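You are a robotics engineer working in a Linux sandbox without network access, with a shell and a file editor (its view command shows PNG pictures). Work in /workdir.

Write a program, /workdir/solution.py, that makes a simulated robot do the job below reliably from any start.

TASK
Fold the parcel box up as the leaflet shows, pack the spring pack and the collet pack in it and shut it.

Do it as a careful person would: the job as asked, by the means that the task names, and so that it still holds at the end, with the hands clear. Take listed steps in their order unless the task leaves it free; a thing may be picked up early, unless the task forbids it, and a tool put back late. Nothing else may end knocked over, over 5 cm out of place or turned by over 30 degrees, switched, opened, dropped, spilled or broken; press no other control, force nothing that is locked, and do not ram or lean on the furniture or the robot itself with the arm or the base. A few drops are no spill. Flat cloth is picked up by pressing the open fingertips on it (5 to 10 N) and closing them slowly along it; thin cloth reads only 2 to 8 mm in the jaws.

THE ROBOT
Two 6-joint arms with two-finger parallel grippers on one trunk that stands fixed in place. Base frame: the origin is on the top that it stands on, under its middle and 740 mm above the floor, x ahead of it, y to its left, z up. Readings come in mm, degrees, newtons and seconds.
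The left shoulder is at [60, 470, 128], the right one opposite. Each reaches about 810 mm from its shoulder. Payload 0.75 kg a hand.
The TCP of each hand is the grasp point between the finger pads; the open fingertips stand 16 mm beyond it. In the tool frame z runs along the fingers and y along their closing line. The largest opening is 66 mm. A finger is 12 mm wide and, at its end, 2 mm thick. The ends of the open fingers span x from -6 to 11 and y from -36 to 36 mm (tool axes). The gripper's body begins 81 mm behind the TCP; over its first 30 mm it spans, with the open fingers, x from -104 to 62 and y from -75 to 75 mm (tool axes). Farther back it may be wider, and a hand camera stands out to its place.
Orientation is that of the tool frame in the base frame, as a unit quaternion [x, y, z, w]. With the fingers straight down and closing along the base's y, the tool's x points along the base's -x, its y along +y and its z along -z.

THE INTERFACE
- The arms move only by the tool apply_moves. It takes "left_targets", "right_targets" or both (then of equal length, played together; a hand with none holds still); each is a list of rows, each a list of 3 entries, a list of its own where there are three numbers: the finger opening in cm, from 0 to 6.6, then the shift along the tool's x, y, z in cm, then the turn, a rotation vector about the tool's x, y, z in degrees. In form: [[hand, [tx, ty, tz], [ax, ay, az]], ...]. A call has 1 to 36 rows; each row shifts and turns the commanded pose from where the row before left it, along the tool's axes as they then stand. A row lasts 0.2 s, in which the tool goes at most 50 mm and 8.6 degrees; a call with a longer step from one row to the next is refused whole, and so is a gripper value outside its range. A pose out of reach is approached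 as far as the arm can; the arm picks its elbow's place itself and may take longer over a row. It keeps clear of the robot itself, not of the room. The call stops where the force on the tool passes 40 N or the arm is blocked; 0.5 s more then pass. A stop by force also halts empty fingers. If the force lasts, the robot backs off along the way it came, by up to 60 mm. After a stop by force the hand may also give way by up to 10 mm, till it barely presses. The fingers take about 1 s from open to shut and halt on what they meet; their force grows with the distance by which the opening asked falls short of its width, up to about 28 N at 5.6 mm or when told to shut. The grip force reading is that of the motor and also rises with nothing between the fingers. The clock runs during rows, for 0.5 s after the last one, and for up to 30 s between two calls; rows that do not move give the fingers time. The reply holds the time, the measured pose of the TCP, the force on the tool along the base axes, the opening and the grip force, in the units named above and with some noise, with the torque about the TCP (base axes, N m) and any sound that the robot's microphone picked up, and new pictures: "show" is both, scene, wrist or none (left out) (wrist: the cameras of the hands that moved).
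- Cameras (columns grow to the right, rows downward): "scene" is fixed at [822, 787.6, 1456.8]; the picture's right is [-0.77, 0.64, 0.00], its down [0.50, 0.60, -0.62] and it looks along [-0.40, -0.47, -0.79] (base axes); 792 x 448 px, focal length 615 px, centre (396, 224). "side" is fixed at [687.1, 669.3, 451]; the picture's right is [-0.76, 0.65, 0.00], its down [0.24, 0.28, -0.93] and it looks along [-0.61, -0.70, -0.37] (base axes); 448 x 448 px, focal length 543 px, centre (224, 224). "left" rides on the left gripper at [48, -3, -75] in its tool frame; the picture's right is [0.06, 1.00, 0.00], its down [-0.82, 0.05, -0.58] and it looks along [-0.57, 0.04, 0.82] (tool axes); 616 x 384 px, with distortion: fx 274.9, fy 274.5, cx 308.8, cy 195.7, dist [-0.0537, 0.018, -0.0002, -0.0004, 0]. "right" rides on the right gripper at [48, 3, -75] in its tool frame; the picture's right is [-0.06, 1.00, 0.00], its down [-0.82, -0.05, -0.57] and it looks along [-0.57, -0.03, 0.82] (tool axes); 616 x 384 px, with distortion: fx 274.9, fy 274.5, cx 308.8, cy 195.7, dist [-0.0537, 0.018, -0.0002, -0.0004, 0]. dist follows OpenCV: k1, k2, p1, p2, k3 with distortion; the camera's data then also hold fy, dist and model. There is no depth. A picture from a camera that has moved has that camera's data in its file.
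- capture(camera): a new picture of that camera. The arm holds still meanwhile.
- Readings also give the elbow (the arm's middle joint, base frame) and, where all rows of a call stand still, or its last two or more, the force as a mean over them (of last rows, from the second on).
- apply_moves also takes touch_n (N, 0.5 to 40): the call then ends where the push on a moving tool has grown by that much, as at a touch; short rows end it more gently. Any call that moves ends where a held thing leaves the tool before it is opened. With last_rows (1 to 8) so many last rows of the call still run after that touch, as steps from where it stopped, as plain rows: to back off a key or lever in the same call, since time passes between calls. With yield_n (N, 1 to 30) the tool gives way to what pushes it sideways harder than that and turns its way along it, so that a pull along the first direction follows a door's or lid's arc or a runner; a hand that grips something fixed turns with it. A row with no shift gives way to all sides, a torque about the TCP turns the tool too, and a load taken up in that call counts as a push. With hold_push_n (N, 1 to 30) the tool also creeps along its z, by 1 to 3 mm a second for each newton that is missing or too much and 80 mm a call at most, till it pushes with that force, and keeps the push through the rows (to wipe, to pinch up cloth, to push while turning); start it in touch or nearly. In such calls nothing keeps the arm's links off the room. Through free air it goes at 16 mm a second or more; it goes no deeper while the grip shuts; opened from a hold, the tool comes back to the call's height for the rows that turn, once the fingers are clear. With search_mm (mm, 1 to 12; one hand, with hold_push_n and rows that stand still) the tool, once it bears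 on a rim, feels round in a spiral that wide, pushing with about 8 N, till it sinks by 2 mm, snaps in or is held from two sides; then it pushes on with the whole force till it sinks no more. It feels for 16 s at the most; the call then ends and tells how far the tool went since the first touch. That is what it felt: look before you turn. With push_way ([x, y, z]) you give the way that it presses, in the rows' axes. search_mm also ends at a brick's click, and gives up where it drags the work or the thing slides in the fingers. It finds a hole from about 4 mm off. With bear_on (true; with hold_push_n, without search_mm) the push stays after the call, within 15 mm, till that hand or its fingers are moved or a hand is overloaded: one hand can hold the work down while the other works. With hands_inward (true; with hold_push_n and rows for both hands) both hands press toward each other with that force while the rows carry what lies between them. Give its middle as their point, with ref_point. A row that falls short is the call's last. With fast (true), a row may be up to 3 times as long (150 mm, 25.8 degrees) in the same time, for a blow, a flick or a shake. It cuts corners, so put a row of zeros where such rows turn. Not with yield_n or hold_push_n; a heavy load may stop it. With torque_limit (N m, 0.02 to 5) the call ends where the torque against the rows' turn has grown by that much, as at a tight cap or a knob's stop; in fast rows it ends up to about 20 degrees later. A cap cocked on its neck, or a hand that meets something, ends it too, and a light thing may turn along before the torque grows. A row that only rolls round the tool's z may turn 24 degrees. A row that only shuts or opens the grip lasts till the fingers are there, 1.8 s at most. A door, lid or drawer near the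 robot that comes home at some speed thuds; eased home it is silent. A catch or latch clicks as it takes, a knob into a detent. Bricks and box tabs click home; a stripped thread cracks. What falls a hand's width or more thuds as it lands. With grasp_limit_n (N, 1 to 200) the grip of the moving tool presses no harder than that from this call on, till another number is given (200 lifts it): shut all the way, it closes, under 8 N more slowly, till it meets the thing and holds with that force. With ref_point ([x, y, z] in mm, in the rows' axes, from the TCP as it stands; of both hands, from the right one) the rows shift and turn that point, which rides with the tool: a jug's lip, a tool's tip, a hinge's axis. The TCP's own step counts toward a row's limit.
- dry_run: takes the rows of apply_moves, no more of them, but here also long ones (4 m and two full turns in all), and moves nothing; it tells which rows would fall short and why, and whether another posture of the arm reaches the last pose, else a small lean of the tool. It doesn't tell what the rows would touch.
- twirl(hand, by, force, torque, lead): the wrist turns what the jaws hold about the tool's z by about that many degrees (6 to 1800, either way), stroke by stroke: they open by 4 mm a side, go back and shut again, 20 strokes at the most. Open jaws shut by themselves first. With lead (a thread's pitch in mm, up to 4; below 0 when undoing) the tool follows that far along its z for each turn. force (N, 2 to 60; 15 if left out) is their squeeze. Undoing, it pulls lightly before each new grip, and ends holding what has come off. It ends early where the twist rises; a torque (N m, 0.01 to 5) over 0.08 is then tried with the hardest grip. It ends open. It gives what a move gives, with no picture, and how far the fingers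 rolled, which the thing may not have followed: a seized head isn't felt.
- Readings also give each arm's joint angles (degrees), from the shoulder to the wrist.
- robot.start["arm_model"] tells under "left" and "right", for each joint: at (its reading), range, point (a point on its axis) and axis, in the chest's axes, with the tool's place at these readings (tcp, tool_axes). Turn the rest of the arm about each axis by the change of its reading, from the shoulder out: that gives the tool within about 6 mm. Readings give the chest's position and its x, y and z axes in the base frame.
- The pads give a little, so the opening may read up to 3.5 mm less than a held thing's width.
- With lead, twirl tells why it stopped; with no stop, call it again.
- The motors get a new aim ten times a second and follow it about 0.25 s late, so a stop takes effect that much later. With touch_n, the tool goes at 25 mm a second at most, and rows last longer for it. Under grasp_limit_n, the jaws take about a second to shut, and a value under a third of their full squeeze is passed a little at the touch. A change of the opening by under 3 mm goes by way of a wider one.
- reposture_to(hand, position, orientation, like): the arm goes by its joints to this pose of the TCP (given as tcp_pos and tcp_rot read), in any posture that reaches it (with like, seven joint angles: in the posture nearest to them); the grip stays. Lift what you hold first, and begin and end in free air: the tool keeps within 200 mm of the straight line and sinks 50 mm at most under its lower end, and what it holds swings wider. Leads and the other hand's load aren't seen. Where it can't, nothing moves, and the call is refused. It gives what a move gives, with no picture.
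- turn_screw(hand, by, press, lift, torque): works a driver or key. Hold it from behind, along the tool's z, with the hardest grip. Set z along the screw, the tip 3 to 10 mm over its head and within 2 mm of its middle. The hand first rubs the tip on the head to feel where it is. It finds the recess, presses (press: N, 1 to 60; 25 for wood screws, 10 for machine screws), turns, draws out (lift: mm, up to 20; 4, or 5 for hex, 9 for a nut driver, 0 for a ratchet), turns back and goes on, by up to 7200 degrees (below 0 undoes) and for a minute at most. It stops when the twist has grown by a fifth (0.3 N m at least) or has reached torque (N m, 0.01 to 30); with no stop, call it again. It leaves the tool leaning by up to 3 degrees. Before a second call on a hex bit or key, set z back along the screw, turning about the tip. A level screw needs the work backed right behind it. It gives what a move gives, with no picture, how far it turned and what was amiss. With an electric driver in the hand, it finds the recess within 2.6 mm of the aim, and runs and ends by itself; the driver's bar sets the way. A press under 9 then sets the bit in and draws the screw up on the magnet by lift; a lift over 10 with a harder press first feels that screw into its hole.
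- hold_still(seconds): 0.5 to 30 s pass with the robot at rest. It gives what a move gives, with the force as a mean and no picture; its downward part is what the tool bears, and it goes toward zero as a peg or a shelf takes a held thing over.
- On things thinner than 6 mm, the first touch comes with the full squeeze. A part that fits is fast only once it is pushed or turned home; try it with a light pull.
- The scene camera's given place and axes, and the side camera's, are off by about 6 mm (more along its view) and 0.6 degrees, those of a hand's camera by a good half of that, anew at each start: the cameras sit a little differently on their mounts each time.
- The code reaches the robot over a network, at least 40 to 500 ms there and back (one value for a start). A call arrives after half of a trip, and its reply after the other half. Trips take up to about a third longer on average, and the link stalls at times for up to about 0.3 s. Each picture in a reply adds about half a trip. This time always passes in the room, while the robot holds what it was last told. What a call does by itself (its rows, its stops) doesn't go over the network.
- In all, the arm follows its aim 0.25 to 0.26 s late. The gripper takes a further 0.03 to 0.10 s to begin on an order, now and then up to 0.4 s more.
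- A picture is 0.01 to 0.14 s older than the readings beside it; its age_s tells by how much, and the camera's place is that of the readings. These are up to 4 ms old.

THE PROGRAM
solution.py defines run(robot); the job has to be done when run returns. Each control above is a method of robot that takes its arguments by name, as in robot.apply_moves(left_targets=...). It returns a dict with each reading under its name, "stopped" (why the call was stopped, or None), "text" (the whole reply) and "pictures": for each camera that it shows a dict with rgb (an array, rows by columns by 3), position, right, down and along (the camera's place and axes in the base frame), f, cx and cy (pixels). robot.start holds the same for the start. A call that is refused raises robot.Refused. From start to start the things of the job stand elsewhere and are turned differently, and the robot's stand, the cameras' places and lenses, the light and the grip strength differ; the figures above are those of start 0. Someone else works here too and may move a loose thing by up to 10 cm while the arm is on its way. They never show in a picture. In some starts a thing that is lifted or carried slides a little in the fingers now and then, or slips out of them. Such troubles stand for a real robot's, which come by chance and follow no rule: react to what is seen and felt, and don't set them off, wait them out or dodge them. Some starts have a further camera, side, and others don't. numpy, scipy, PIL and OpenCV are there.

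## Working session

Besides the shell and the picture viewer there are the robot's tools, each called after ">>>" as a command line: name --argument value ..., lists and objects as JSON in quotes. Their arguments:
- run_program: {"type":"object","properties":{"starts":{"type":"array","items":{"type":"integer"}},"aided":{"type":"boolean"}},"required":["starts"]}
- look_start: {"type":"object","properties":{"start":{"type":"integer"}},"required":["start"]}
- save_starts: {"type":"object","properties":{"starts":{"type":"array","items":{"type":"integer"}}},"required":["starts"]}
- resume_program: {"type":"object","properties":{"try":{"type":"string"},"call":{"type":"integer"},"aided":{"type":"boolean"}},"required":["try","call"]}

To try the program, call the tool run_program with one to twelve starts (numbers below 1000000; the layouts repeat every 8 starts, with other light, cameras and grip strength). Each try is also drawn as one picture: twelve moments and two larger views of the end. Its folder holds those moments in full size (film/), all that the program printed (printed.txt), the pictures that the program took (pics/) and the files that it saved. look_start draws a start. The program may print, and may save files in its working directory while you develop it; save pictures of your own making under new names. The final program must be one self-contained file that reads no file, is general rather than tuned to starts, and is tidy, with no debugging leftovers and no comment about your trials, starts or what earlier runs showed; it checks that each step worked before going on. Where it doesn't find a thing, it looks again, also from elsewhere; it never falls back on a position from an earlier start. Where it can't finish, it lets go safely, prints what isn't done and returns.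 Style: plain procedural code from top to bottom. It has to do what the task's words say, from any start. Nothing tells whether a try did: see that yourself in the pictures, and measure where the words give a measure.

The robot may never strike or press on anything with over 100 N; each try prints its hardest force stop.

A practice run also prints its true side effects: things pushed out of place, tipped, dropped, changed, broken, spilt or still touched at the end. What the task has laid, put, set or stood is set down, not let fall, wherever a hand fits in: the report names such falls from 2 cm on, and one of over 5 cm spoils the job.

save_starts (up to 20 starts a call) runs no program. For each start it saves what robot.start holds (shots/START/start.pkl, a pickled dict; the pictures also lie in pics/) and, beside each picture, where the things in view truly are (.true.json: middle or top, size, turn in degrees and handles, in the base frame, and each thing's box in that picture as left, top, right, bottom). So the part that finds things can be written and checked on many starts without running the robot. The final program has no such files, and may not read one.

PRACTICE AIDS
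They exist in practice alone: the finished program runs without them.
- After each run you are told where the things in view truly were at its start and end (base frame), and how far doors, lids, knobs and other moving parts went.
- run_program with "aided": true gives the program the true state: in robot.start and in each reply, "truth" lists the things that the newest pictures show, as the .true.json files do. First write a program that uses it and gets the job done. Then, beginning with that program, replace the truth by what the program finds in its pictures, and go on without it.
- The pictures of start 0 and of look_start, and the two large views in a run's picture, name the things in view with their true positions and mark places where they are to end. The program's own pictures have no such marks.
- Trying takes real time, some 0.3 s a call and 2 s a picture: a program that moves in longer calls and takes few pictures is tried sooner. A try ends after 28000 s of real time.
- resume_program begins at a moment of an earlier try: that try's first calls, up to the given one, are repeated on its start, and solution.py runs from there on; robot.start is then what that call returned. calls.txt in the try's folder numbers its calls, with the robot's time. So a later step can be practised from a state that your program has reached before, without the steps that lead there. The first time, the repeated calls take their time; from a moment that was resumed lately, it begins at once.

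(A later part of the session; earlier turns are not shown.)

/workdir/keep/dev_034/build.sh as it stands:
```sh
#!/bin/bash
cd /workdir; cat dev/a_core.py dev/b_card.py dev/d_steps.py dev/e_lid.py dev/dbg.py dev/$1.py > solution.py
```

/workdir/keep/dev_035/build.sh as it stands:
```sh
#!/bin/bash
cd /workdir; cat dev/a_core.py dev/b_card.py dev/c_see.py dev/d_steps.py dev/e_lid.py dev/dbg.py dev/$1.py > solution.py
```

```bash
cd /workdir; wc -l dev/*.py; cat dev/build.sh; cat dev/a_core.py
```

```text
   302 dev/a_core.py
    36 dev/b_card.py
   247 dev/c_see.py
    99 dev/core0.py
   295 dev/core1.py
   245 dev/d_steps.py
   100 dev/dbg.py
    62 dev/design.py
   218 dev/e_lid.py
    25 dev/exp1.py
    14 dev/exp10.py
    38 dev/exp2.py
    44 dev/exp3.py
    11 dev/exp4.py
     9 dev/exp5.py
    38 dev/exp6.py
    15 dev/exp7.py
    17 dev/exp8.py
    24 dev/exp9.py
    29 dev/exp_cal.py
   105 dev/f_main.py
    21 dev/film.py
    61 dev/fit0.py
    70 dev/fit1.py
    16 dev/fit2.py
    32 dev/fit3.py
    44 dev/fit4.py
     6 dev/kin.py
    84 dev/mock.py
    23 dev/t_cal.py
    24 dev/t_lib.py
    33 dev/t_model.py
    11 dev/t_ov.py
    16 dev/t_prep.py
    13 dev/t_show.py
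    17 dev/t_sights.py
    10 dev/t_x.py
    15 dev/trace.py
    28 dev/truthfit.py
    20 dev/util.py
  2517 total
#!/bin/bash
cd /workdir; cat dev/a_core.py dev/b_card.py dev/c_see.py dev/d_steps.py dev/e_lid.py dev/f_main.py dev/dbg.py dev/$1.py > solution.py
import re

import cv2
import numpy as np
from scipy.optimize import least_squares
from scipy.spatial.transform import Rotation as Rot

HANDS = ('left', 'right')
J6 = [0, 1, 3, 4, 5, 6]
UP = np.array([0, 0, 1.0])
S = {}


class Mishap(Exception):
    """A step went wrong and has to be tried again."""


class Stuck(Exception):
    """A step keeps going wrong."""


def unit(v):
    v = np.asarray(v, float)
    return v / np.linalg.norm(v)


def rotm(v):
    return cv2.Rodrigues(np.asarray(v, float))[0]


def rotv(R):
    return Rot.from_matrix(R).as_rotvec()


def mat(p, R=None):
    T = np.eye(4)
    T[:3, 3] = p
    if R is not None:
        T[:3, :3] = R
    return T


def inv(T):
    return mat(-T[:3, :3].T @ T[:3, 3], T[:3, :3].T)


def at(T, p):
    return np.asarray(p, float) @ T[:3, :3].T + T[:3, 3]


def turned(point, turn):
    """The motion that turns about this point by this rotation vector."""
    R = rotm(turn)
    return mat(point - R @ point, R)


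def frame(z, x):
    z = unit(z)
    x = unit(np.asarray(x, float) - z * np.dot(x, z))
    return np.column_stack([x, np.cross(z, x), z])


def ortho(R):
    u, _, v = np.linalg.svd(R)
    return u @ v


def blend(A, B, s):
    return mat(A[:3, 3] + s * (B[:3, 3] - A[:3, 3]), A[:3, :3] @ rotm(s * rotv(A[:3, :3].T @ B[:3, :3])))


def gap(A, B):
    return np.linalg.norm(A[:3, 3] - B[:3, 3]), np.degrees(np.linalg.norm(rotv(A[:3, :3].T @ B[:3, :3])))


def cross(a, b):
    return np.stack([a[..., 1] * b[..., 2] - a[..., 2] * b[..., 1], a[..., 2] * b[..., 0] - a[..., 0] * b[..., 2],
                     a[..., 0] * b[..., 1] - a[..., 1] * b[..., 0]], -1)


def fk(A, q):
    R, t = np.eye(3), np.zeros(3)
    pts, axs = np.zeros((6, 3)), np.zeros((6, 3))
    for i in range(6):
        pts[i], axs[i] = R @ A['pt'][i] + t, R @ A['ax'][i]
        Q = rotm(axs[i] * (q[i] - A['at'][i]))
        R, t = Q @ R, Q @ (t - pts[i]) + pts[i]
    return mat(t, R) @ A['T'], pts, axs


def jac(T, pts, axs):
    return np.vstack([cross(axs, T[:3, 3] - pts).T, axs.T])


def ik(A, T, q):
    q = np.array(q, float)
    W = np.array([1, 1, 1, 200, 200, 200.])
    for _ in range(50):
        F, pts, axs = fk(A, q)
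        e = np.r_[T[:3, 3] - F[:3, 3], rotv(T[:3, :3] @ F[:3, :3].T)] * W
        if np.abs(e).max() < 0.02:
            break
        J = jac(F, pts, axs) * W[:, None]
        d = np.linalg.solve(J.T @ J + 10 * np.eye(6), J.T @ e)
        q = np.clip(q + d * min(1, 0.4 / np.abs(d).max()), A['lim'][:, 0], A['lim'][:, 1])
    return q, np.abs(e).max()


def read_pose(r, h):
    return mat(r[h + '_tcp_pos'], Rot.from_quat(r[h + '_tcp_rot']).as_matrix())


def read_q(r, h):
    return ik(S[h], S[h]['stand'] @ read_pose(r, h), np.radians(np.array(r[h + '_joint angles'])[J6]))[0]


def true_pose(h):
    return fk(S[h], S[h]['q'] + S[h]['off'])[0]


def begin(robot):
    r = robot.start
    S.update(robot=robot, last=r, folds=dict.fromkeys(PANELS, 0.0))
    for h in HANDS:
        m = r['arm_model'][h]
        o = np.array([0, 0, r['chest position'][2]], float)
        S[h] = dict(at=np.radians(np.array(m['at'])[J6]), lim=np.radians(np.array(m['range'])[J6]),
                    pt=np.array(m['point'])[J6] + o, ax=np.array([unit(m['axis'][i]) for i in J6]),
                    T=mat(np.array(m['tcp']) + o, ortho(np.array(m['tool_axes']).T)),
                    off=np.zeros(6), stand=np.eye(4), grip=66.0, servo=np.array([0.18, 0.10, 0.2, 0.42]), way=np.zeros(6))
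        S[h]['cov'] = np.diag(np.r_[np.zeros(6), 0.04, 0.03, 0.2, 0.1] ** 2)
        S[h]['q'] = read_q(r, h)
        if h in r['pictures']:  # DEBUG
            S[h]['mount'] = inv(read_pose(r, h)) @ given_pose(r['pictures'][h])
        resync(h)


def lag_terms(A, q, way):
    """How far each joint rests from its aim: a fixed part, and a part linear in the servo figures (radians)."""
    _, pts, _ = fk(A, q)
    r = np.linalg.norm((pts - pts[1])[:, :2], axis=1) * np.sign((pts - pts[1])[:, :2] @ (pts[4] - pts[1])[:2])
    load = (7.2 * r[2] + 3.3 * r[3] + 2.8 * r[4] + 7.1 * r[5]) / 1000
    L = np.zeros((6, 4))
    L[1, :2] = load, -way[1] * (load + 4.5)
    L[2, 2:] = 1, -way[2]
    return np.radians(-way * [0.14, 0, 0, 0.16, 0.27, 0.15]), np.radians(L)


def lag(A, q, way):
    fixed, L = lag_terms(A, q, way)
    return fixed + L @ A['servo']


def resync(h):
    A = S[h]
    A['way'] = np.zeros(6)
    A['goal'] = A['q'] + A['off']
    A['cmd'] = fk(A, A['q'] - lag(A, A['q'], A['way']))[0]
    p = A['cmd'][:3, 3]
    X = np.eye(6)
    X[:3, 3:] = cross(np.eye(3), -p).T
    A['cov'][:6, :], A['cov'][:, :6] = 0, 0
    A['cov'][:6, :6] = X @ np.diag(np.array([4, 4, 7, 0.012, 0.012, 0.012]) ** 2) @ X.T


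def learn(h):
    """After a free move, refine the estimate of the robot's hidden aim and of the joints' friction."""
    A = S[h]
    qc, _ = ik(A, A['cmd'], A['q'])
    F, pts, axs = fk(A, qc)
    X = np.eye(6)
    X[:3, 3:] = cross(np.eye(3), F[:3, 3]).T
    fixed, L = lag_terms(A, A['q'], A['way'])
    H = np.hstack([np.linalg.pinv(jac(F, pts, axs)) @ X, L])
    y = A['q'] - qc - fixed - L @ A['servo']
    sd = np.radians([0.1, 0.2, 0.18, 0.2, 0.2, 0.25]) + np.radians([.1, .8, .3, .1, .2, .1]) * (1 - np.abs(A['way']))
    C = H @ A['cov'] @ H.T
    sd *= np.maximum(1, np.abs(y) / np.sqrt(np.diag(C) + sd ** 2) / 1.5)
    K = A['cov'] @ H.T @ np.linalg.inv(C + np.diag(sd ** 2))
    x = K @ y
    A['cov'] = A['cov'] - K @ H @ A['cov']
    A['cmd'] = mat(x[:3], rotm(x[3:6])) @ A['cmd']
    A['servo'] = A['servo'] + x[6:]


def note(r):
    S['last'] = r
    for h in HANDS:
        S[h]['q'] = read_q(r, h)
    record(r)  # DEBUG


def play(tracks, rest=1, free=(), **options):
    """Run joint tracks {hand: [(q, grip), ...]} of equal length, with the joints' lag made up for."""
    rows, steps = {h: [] for h in tracks}, []
    for i in range(len(next(iter(tracks.values())))):
        aims = {}
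        for h, track in tracks.items():
            A, (q, grip) = S[h], track[i]
            A['way'] = np.clip(A['way'] + (q - A['goal']) / np.radians(0.15), -1, 1)
            A['goal'], A['grip'] = q, grip
            aims[h] = fk(A, q - A['off'] - lag(A, q, A['way']))[0]
        n = 1 + int(max(max(d / 49, a / 8.4) for d, a in (gap(S[h]['cmd'], aims[h]) for h in tracks)))
        steps += [i] * n
        for h in tracks:
            start = S[h]['cmd']
            rows[h] += [row_to(h, blend(start, aims[h], k / n)) for k in range(1, n + 1)]
    for h in tracks:
        rows[h] += [row_to(h, S[h]['cmd'])] * rest
    for i in range(0, len(steps) + rest, 36):
        extra = options if i + 36 >= len(steps) + rest else {}
        r = S['robot'].apply_moves(**{h + '_targets': rows[h][i:i + 36] for h in tracks}, **extra)
        note(r)
        if r['stopped'] or 'out of reach' in r['text']:
            print('STOP', r['stopped'], [l for l in r['text'].split('\n') if 'out of reach' in l])  # DEBUG
            for h in tracks:
                resync(h)
            row = re.search(r'row (\d+)', r['stopped'] or '')
            if not row or 'left the tool' not in r['stopped']:
                raise Mishap(r['stopped'] or 'a pose was out of reach')
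            done = steps[min(i + int(row[1]), len(steps) - 1)] if steps else 0
            return play({h: track[done:] for h, track in tracks.items()}, rest, **options)
    for h in free:
        learn(h)


def row_to(h, aim):
    D, S[h]['cmd'] = inv(S[h]['cmd']) @ aim, aim
    return [float(S[h]['grip']) / 10, (D[:3, 3] / 10).tolist(), np.degrees(rotv(D[:3, :3])).tolist()]


def move(paths, step=25, turn=5, joints=False, **options):
    """Move through the waypoints {hand: [(pose, grip), ...]}, straight or by the joints."""
    tracks = {h: [] for h in paths}
    now = {h: (S[h]['goal'], S[h]['grip']) for h in paths}
    for i in range(max(len(p) for p in paths.values())):
        legs, n = {}, 1
        for h, path in paths.items():
            T, grip = path[min(i, len(path) - 1)]
            start = fk(S[h], now[h][0])[0]
            T = start if T is None else T
            d, a = gap(start, T)
            q = None
            if joints:
                q = solve(h, T)
                a = max(a, np.degrees(np.abs(q - now[h][0]).max()) * 0.7)
            legs[h] = start, T, q, now[h][1] if grip is None else grip
            n = max(n, int(np.ceil(d / step)), int(np.ceil(a / turn)))
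        for h, (start, T, end, grip) in legs.items():
            q0, g0 = now[h]
            q = q0
            for k in range(1, n + 1):
                if joints:
                    q = q0 + (end - q0) * k / n
                else:
                    q, miss = ik(S[h], blend(start, T, k / n), q)
                    if miss > 3:
                        raise Mishap(f'the {h} hand cannot reach its place')
                tracks[h].append((q, grip))
            now[h] = q, grip
    play(tracks, **options)


def solve(h, T):
    """Joint angles for a pose, in the elbow-up posture with the wrist bent down."""
    A = S[h]
    best = None
    wrist = at(T, [0, 0, -200])[:2] - A['pt'][1][:2]
    side = 1 if h == 'right' else -1
    for roll in (0, 1.8, -1.8):
        q, miss = ik(A, T, [side * np.arctan2(wrist[1], wrist[0]), 0.3, 1.4, 0, 1.2, roll])
        cost = miss + 5 * (q[4] < 0) + 0.1 * abs(q[3])
        if best is None or cost < best[0]:
            best = cost, q, miss
        if cost < 0.3:
            break
    if best[2] > 3:
        raise Mishap(f'the {h} hand cannot reach its place')
    return best[1]


def plan_frame(x, y, yaw):
    """The box's own frame: a away from the mast, b toward the front wall, z up; mirrored if the front is on the right."""
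    front = np.array([np.sin(yaw), -np.cos(yaw), 0])
    out = np.array([front[1], -front[0], 0]) * np.sign(front[1])
    return mat([x, y, 0], np.column_stack([out, front, [0, 0, 1]]))


def tool(p, z, x, tip=(0, 0, 16)):
    """The tool pose that puts its point tip at p, with its axes z and x; all in the box's frame."""
    B = S['box']
    R = frame(B[:3, :3] @ np.asarray(z, float), B[:3, :3] @ np.asarray(x, float))
    tip = np.array(tip, float) * [1, np.linalg.det(B[:3, :3]), 1]
    return mat(at(B, p) - R @ tip, R)


def pressed(h, T, force, tip=(0, 0, 16)):
    """The aim that makes a hand which is stopped at pose T push with this force (N, in the box's frame)."""
    q = solve(h, T)
    F, pts, axs = fk(S[h], q)
    arms = cross(axs, at(F, np.array(tip) * [1, np.linalg.det(S['box'][:3, :3]), 1]) - pts) / 1000
    return fk(S[h], q + arms @ (S['box'][:3, :3] @ np.asarray(force, float)) / [140, 260, 450, 60, 180, 20])[0]
```

```bash
cd /workdir; cat dev/b_card.py dev/c_see.py
```

```text
def both(half):
    return half + [(-a, b) for a, b in half[::-1]]


def make_panels():
    """Each panel of the flat blank: its parent, a point on its crease, the way out from there, and its outline."""
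    panels = dict(
        base=(None, (0, 0), (0, 1), both([(91.2, -96.6), (91.2, 96.6)])),
        front=('base', (0, 96.6), (0, 1), both([(92.4, 96.6), (92.4, 149.6)])),
        top=('front', (0, 149.6), (0, 1), both([(88.8, 149.6), (88.8, 156.5)])),
        inner=('top', (0, 156.5), (0, 1), both([(88.8, 156.5), (86, 208), (66, 208), (66, 210.9), (35, 210.9), (35, 208)])),
        back=('base', (0, -96.6), (0, -1), both([(91.3, -149.5), (91.3, -96.6)])),
        lid=('back', (0, -149.5), (0, -1), both([(87, -332.6), (87, -149.5)])),
        flap=('lid', (0, -332.6), (0, -1), both([(70, -376.6), (82, -332.6)])))
    for s in (1, -1):
        panels['side', s] = 'base', (91.2 * s, 0), (s, 0), [(s * a, b) for a, b in [(91.2, -93.1), (144.3, -93.1), (144.3, 93.1), (91.2, 93.1)]]
        panels['wing', s] = 'lid', (87 * s, 0), (s, 0), [(s * a, -b) for a, b in [(87, 155), (100, 158.5), (116.4, 175.7), (131.7, 204), (131.7, 308), (87, 325)]]
        for e in (1, -1):
            panels['ear', s, e] = ('side', s), (0, 93.1 * e), (0, e), [(s * a, e * b) for a, b in [(94.7, 93.1), (142.4, 93.1), (142.4, 133), (132.8, 152.5), (94.7, 152.5)]]
    return panels


PANELS = make_panels()
PACKS = dict(spring=(110, 2, 0), collet=(75, 0, 2))


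def panel_pose(name, folds):
    """Where a panel of the flat blank goes, in the box's frame, with the creases at these angles (degrees)."""
    parent, point, out, _ = PANELS[name]
    if parent is None:
        return np.eye(4)
    p = np.array([*point, 1.5])
    R = rotm(np.array([out[1], -out[0], 0]) * np.radians(folds[name]))
    return panel_pose(parent, folds) @ mat(p - R @ p, R)


def make_rims():
    """A map of the flat blank's panels (1 mm a pixel), and points along their rims: panel, place, way out, cut or creased."""
    chart, rims = np.full((620, 320), 255, np.uint8), []
    for i, (name, (_, _, _, outline)) in enumerate(PANELS.items()):
        poly = np.array(outline, float)
        cv2.fillPoly(chart, [np.int32((poly + CHART) * 16)], i, shift=4)
        sense = np.sign(cv2.contourArea(np.float32(poly), True))
        creases = [(point, out) for n, (parent, point, out, _) in PANELS.items() if parent and name in (n, parent)]
        for p, q in zip(poly, np.roll(poly, -1, 0)):
            length = np.linalg.norm(q - p)
            way = (q - p) / length
            cut = not any(np.abs((np.array([p, q]) - point) @ out).max() < 0.01 for point, out in creases)
            if length > 12:
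                rims += [[i, *(p + s * way), sense * way[1], -sense * way[0], cut] for s in np.linspace(3, length - 3, int(length / 5))]
    return chart, np.array(rims)


CHART = np.array([160, 390])
MAP, RIMS = make_rims()


def all_panels(box, folds):
    return np.array([box @ panel_pose(name, folds) for name in PANELS])


def pixel(image, uv, outside=0):
    u, v = np.rint(uv[..., 0]).astype(int), np.rint(uv[..., 1]).astype(int)
    inside = (u >= 0) & (v >= 0) & (u < image.shape[1]) & (v < image.shape[0])
    return np.where(inside, image[v * inside, u * inside], outside)


def given_pose(picture):
    return mat(picture['position'], ortho(np.column_stack([picture[k] for k in ('right', 'down', 'along')])))


def warmth(rgb):
    return (rgb[..., 0] - rgb[..., 2]) / (rgb.sum(-1) + 30)


def white_balance(pictures):
    """Colour gains that give card its usual hue in this camera."""
    rgb = np.concatenate([np.float32(p['rgb'][::4, ::4]).reshape(-1, 3) for p in pictures])
    tone = np.median(rgb[(warmth(rgb) > 0.03) & (rgb.max(1) > 80)], 0)
    return np.float32([0.394, 0.342, 0.264]) * tone.sum() / tone


def make_view(picture, T, gain):
    """A picture with its camera, and maps of what looks like card, like the bench and like the robot."""
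    rgb = np.float32(picture['rgb']) * gain
    soft = cv2.GaussianBlur(rgb, (0, 0), 0.8)
    warm, light = warmth(soft), soft.max(2)
    dark = cv2.morphologyEx(np.uint8((light < 70) & (warm > -0.06)), cv2.MORPH_OPEN, np.ones((7, 7)))
    return dict(T=T, rgb=soft, f=np.array([picture['f'], picture.get('fy', picture['f'])]), centre=np.array([picture['cx'], picture['cy']]),
                dist=picture.get('dist', np.zeros(5)), card=(warm > 0.05) & (light > 60), bench=warm < -0.04,
                free=cv2.dilate(dark, np.ones((7, 7))) == 0, shade=cv2.GaussianBlur(rgb[..., 0] - 0.5 * rgb[..., 2], (0, 0), 0.6))


def project(view, T, points):
    p = (points - T[:3, 3]) @ T[:3, :3]
    x = p[..., :2] / np.maximum(p[..., 2:], 1)
    r = np.minimum((x * x).sum(-1, keepdims=True), 3)
    return view['centre'] + view['f'] * x * (1 + r * (view['dist'][0] + r * view['dist'][1]))


def rays(view, T, uv):
    x = y = (uv - view['centre']) / view['f']
    for _ in range(4):
        r = np.minimum((x * x).sum(-1, keepdims=True), 3)
        x = y / (1 + r * (view['dist'][0] + r * view['dist'][1]))
    return np.concatenate([x, np.ones_like(x[..., :1])], -1) @ T[:3, :3].T


def first_hit(poses, eye, ways):
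    """Which panel each ray meets first (-1: none)."""
    depth, which = np.full(len(ways), np.inf), np.full(len(ways), -1)
    for i, P in enumerate(poses):
        o, d = at(inv(P), eye), ways @ P[:3, :3]
        t = (3 * (o[2] > 1.5) - o[2]) / np.where(np.abs(d[:, 2]) > 1e-6, d[:, 2], 1e-6)
        hit = (pixel(MAP, o[:2] + t[:, None] * d[:, :2] + CHART, 255) == i) & (t > 0) & (t < depth)
        depth[hit], which[hit] = t[hit], i
    return which


def rim_points(poses, panel, local):
    return np.einsum('nij,nj->ni', poses[panel, :3, :3], local) + poses[panel, :3, 3]


def rims_in_view(view, T, poses):
    """The rim points that should show as edges: their panel, place on it, pixel, way out in the picture, and whether bench lies beyond."""
    panel, eye = RIMS[:, 0].astype(int), T[:3, 3]
    eyes = np.array([at(inv(P), eye) for P in poses])[panel]
    local, out = np.c_[RIMS[:, 1:3], 3.0 * (eyes[:, 2] > 1.5)], np.c_[RIMS[:, 3:5], np.zeros(len(RIMS))]
    uv, beside, beyond, under = (project(view, T, rim_points(poses, panel, p)) for p in (local, local + cross(out, UP), local + out, local * [1, 1, -1] + 3 * UP))
    normal = (beside - uv)[:, ::-1] * [1, -1]
    normal *= (np.sign(((beyond - uv) * normal).sum(1)) / (np.linalg.norm(normal, axis=1) + 1e-9))[:, None]
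    thick = ((under - uv) * normal).sum(1)
    inner, outer = (first_hit(poses, eye, rays(view, T, uv + d[:, None] * normal)) for d in (np.full(len(uv), -3.0), np.maximum(thick, 0) + 3))
    edge = first_hit(poses, eye, rays(view, T, uv - normal))
    ahead = (rim_points(poses, panel, local) - eye) @ T[:3, 2] > 30
    keep = ahead & (inner == panel) & (edge == panel) & ((outer < 0) | (RIMS[:, 5] > 0) & (thick > 1) & (outer != panel))
    return panel[keep], local[keep], uv[keep], normal[keep], outer[keep] < 0


def find_edges(view, uv, normal, clear, width):
    """Where the card's face ends along each normal, and which of these edges are real ones."""
    steps = np.arange(-width - 0.5, width + 0.6, 0.5)
    line = np.float32(uv[:, None] + steps[:, None] * normal[:, None])
    shade = cv2.remap(view['shade'], line[..., 0], line[..., 1], cv2.INTER_LINEAR, borderMode=cv2.BORDER_REPLICATE)
    line, normals = line[:, 1:-1], normal[:, None]
    drop = (shade[:, :-2] - shade[:, 2:]) / (np.abs(shade[:, :-2]) + 25)
    bench = pixel(view['bench'], line + 3 * normals) | pixel(view['bench'], line + 7 * normals)
    sound = pixel(view['free'], line) & pixel(view['card'], line - 2.5 * normals) & (bench | ~clear[:, None])
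    best, rows = np.clip((drop * sound * (1 - 0.3 * (steps[1:-1] / width) ** 2)).argmax(1), 1, drop.shape[1] - 2), np.arange(len(uv))
    slope = shade[:, :-2] - shade[:, 2:]
    before, peak, after = (slope[rows, best + i] for i in (-1, 0, 1))
    shift = steps[1:-1][best] + np.clip(0.25 * (after - before) / np.maximum(2 * peak - before - after, 1e-3), -0.7, 0.7)
    return uv + shift[:, None] * normal, (sound[rows, best] > 0) & (drop[rows, best] > 0.08)


def shifted(box, a, b, turn):
    return box @ mat([a, b, 0], rotm([0, 0, turn]))


def search_box(view, box, folds, reach, turns, margin):
    """The place near box where most of its outline has card inside and bench outside, and the share of it that does."""
    grid = np.arange(-reach, reach + 1, margin)
    shifts = np.stack(np.meshgrid(grid, grid, [0]), -1).reshape(-1, 1, 3)
    best = 0, box
    for turn in np.radians(turns):
        B = shifted(box, 0, 0, turn)
        poses = all_panels(B, folds)
        panel, local, _, normal, clear = rims_in_view(view, view['T'], poses)
        points, normal = rim_points(poses, panel, local)[clear][::3], normal[clear][::3]
        uv = project(view, view['T'], points + shifts)
        step = normal * (margin * view['f'][0] / np.linalg.norm(points - view['T'][:3, 3], axis=1))[:, None]
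        score = (pixel(view['card'], uv - step) & pixel(view['bench'], uv + step)).sum(1) / max(len(points), 40)
        if score.max() > best[0]:
            best = score.max(), mat(shifts[score.argmax(), 0]) @ B
    return best


def fit_edges(views, box, folds, loose, slack, widths):
    """Fit the box's place, the loose creases (name: degrees) and the cameras (slack: mm, degrees) to the edges in the views."""
    names = [n for n in loose if n in PANELS]
    spread = np.r_[np.array(loose.get('box', (0, 0)))[[0, 0, 1]] * [1, 1, np.pi / 180], [loose[n] for n in names],
                   np.tile(np.repeat([slack[0], np.radians(slack[1])], 3), len(views))]

    def state(x):
        x = x * spread
        return (shifted(box, *x[:3]), {**folds, **{n: folds[n] + d for n, d in zip(names, x[3:])}},
                [v['T'] @ mat(c[:3], rotm(c[3:])) for v, c in zip(views, x[3 + len(names):].reshape(-1, 6))])

    def misses(x):
        B, angles, cameras = state(x)
        poses = all_panels(B, angles)
        return np.concatenate([((project(v, T, rim_points(poses, panel, local)) - uv) * normal).sum(1)
                               for v, T, (panel, local, uv, normal) in zip(views, cameras, matches)])

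    x, unit_steps = np.zeros(len(spread)), np.eye(len(spread))
    for width in widths:
        B, angles, cameras = state(x)
        matches, expected = [], []
        for v, T in zip(views, cameras):
            panel, local, uv, normal, clear = rims_in_view(v, T, all_panels(B, angles))
            found, real = find_edges(v, uv, normal, clear, width)
            matches.append((panel[real], local[real], found[real], normal[real]))
            expected.append(panel[pixel(v['free'], uv) > 0])
        r = misses(x)
        J = np.column_stack([(misses(x + 0.01 * e) - r) / 0.01 for e in unit_steps])
        step, noise = np.zeros(len(x)), max(0.6, width / 4)
        for scale in (3, 2, 1, 1):
            weight = 1 / (1 + ((r + J @ step) / noise / scale) ** 2) ** 2 / (2 * noise) ** 2
            H = J.T @ (J * weight[:, None]) + unit_steps
            step = -np.linalg.solve(H, J.T @ (weight * r) + x)
        x += step
    good = np.concatenate([m[0] for m in matches])[np.abs(misses(x)) < 1.2]
    B, angles, cameras = state(x)
    return dict(box=B, folds=angles, cameras=cameras, cover=np.linalg.inv(H) * np.outer(spread, spread),
                seen=np.bincount(good, minlength=len(PANELS)), expected=np.bincount(np.concatenate(expected), minlength=len(PANELS)))


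def camera_pose(h, q):
    return fk(S[h], q + S[h]['off'])[0] @ S[h]['mount']


def calibrate(shots, box):
    """Correct each arm's model from views (hand, joints, picture) of the flat blank; give the blank's place and how many views agree."""
    spread = np.r_[np.tile(np.r_[np.full(6, 0.035), 5, 5, 0.006, 0.006, 3, 3, 6, 0.006, 0.006, 0.006], 2), 100, 100, 0.5]

    def state(x):
        x = x * spread
        return {h: (y[:6], mat([*y[6:8], 0]) @ turned(S[h]['pt'][0] * [1, 1, 0], [*y[8:10], 0]), S[h]['mount'] @ mat(y[10:13], rotm(y[13:])))
                for h, y in zip(HANDS, x[:32].reshape(2, 16))}, shifted(box, *x[32:])

    def camera(h, q, off, stand, mount):
        return stand @ fk(S[h], q + S[h]['off'] + off)[0] @ mount

    def misses(x):
        arms, B = state(x)
        errors = [(inv(B @ T) @ camera(h, q, *arms[h]), L) for h, q, T, L in sights]
        return np.concatenate([L @ np.r_[D[:3, 3], rotv(D[:3, :3])] for D, L in errors] + [x])

    x = np.zeros(len(spread))
    for rough in (True, False):
        (arms, B), sights = state(x), []
        for h, q, picture in shots:
            view = make_view(picture, camera(h, q, *arms[h]), S[h]['gain'])
            near = search_box(view, B, S['folds'], 64, np.arange(-9, 10, 1.5), 8)[1] if rough else B
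            fit = fit_edges([view], near, S['folds'], {}, *(((12, 4), (16, 12, 8, 6, 4, 3, 2, 2)) if rough else ((6, 1.2), (6, 4, 3, 2, 2))))
            if fit['seen'].sum() > 50:
                cover = fit['cover'][-6:, -6:] + np.diag(np.repeat([0.2, 0.001], 3) ** 2)
                sights.append((h, q, inv(near) @ fit['cameras'][0], np.linalg.cholesky(np.linalg.inv(cover)).T))
        result = least_squares(misses, least_squares(misses, x, loss='soft_l1').x, loss='cauchy', f_scale=2.5)
        x = result.x
    agree = [s[0] for s, miss in zip(sights, result.fun[:-len(x)].reshape(-1, 6)) if np.abs(miss).max() < 3]
    S['dbg'] = result, sights  # DEBUG
    return (*state(x), min(agree.count(h) for h in HANDS))


def correct_arm(h, off, stand, mount):
    A = S[h]
    A.update(off=A['off'] + off, goal=A['goal'] + off, mount=mount, pt=at(stand, A['pt']), ax=A['ax'] @ stand[:3, :3].T,
             **{k: stand @ A[k] for k in ('stand', 'T', 'cmd')})


def search_pack(view, name, centre, reach, cell, floor):
    """Where a white label lies in a rim of the pack's colour: how clearly, and the pack's pose."""
    length, strong, weak = PACKS[name]
    tint = np.log((view['rgb'][..., strong] + 10) / (view['rgb'][..., weak] + 10))
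    maps = np.dstack([np.abs(tint) + (view['rgb'].max(2) < 90), tint]).astype(np.float32)
    grid = np.arange(-reach - 60, reach + 61, cell)
    plane = np.stack(np.meshgrid(grid, grid, [0]), -1)[:, :, 0]
    best = 0, None
    for yaw in np.radians(np.arange(0, 180, 2 * cell)):
        T = mat([*centre[:2], floor + 18], rotm([0, 0, yaw]))
        uv = np.float32(project(view, view['T'], at(T, plane)))
        flat, sides = cv2.remap(maps, uv[..., 0], uv[..., 1], cv2.INTER_LINEAR), []
        for axis, half, window in ((1, length / 2, (2, 30)), (0, 22.5, (length / 3, 2))):
            band = cv2.blur(flat, tuple(int(w / cell) | 1 for w in window))
            sides += [np.roll(band[..., 1], round(s * (half - 2.5) / cell), axis) - np.roll(band[..., 0], round(s * (half - 8) / cell), axis) for s in (1, -1)]
        sides[2:] = [np.roll(side, round(s * length / 4 / cell), 1) for side in sides[2:] for s in (1, -1)]
        score = (np.min(sides, 0) + 0.3 * np.mean(sides, 0)) * (np.hypot(plane[..., 0], plane[..., 1]) <= reach)
        if score.max() > best[0]:
            best = score.max(), T @ mat(plane.reshape(-1, 3)[score.argmax()] - [0, 0, 18])
    return best
```

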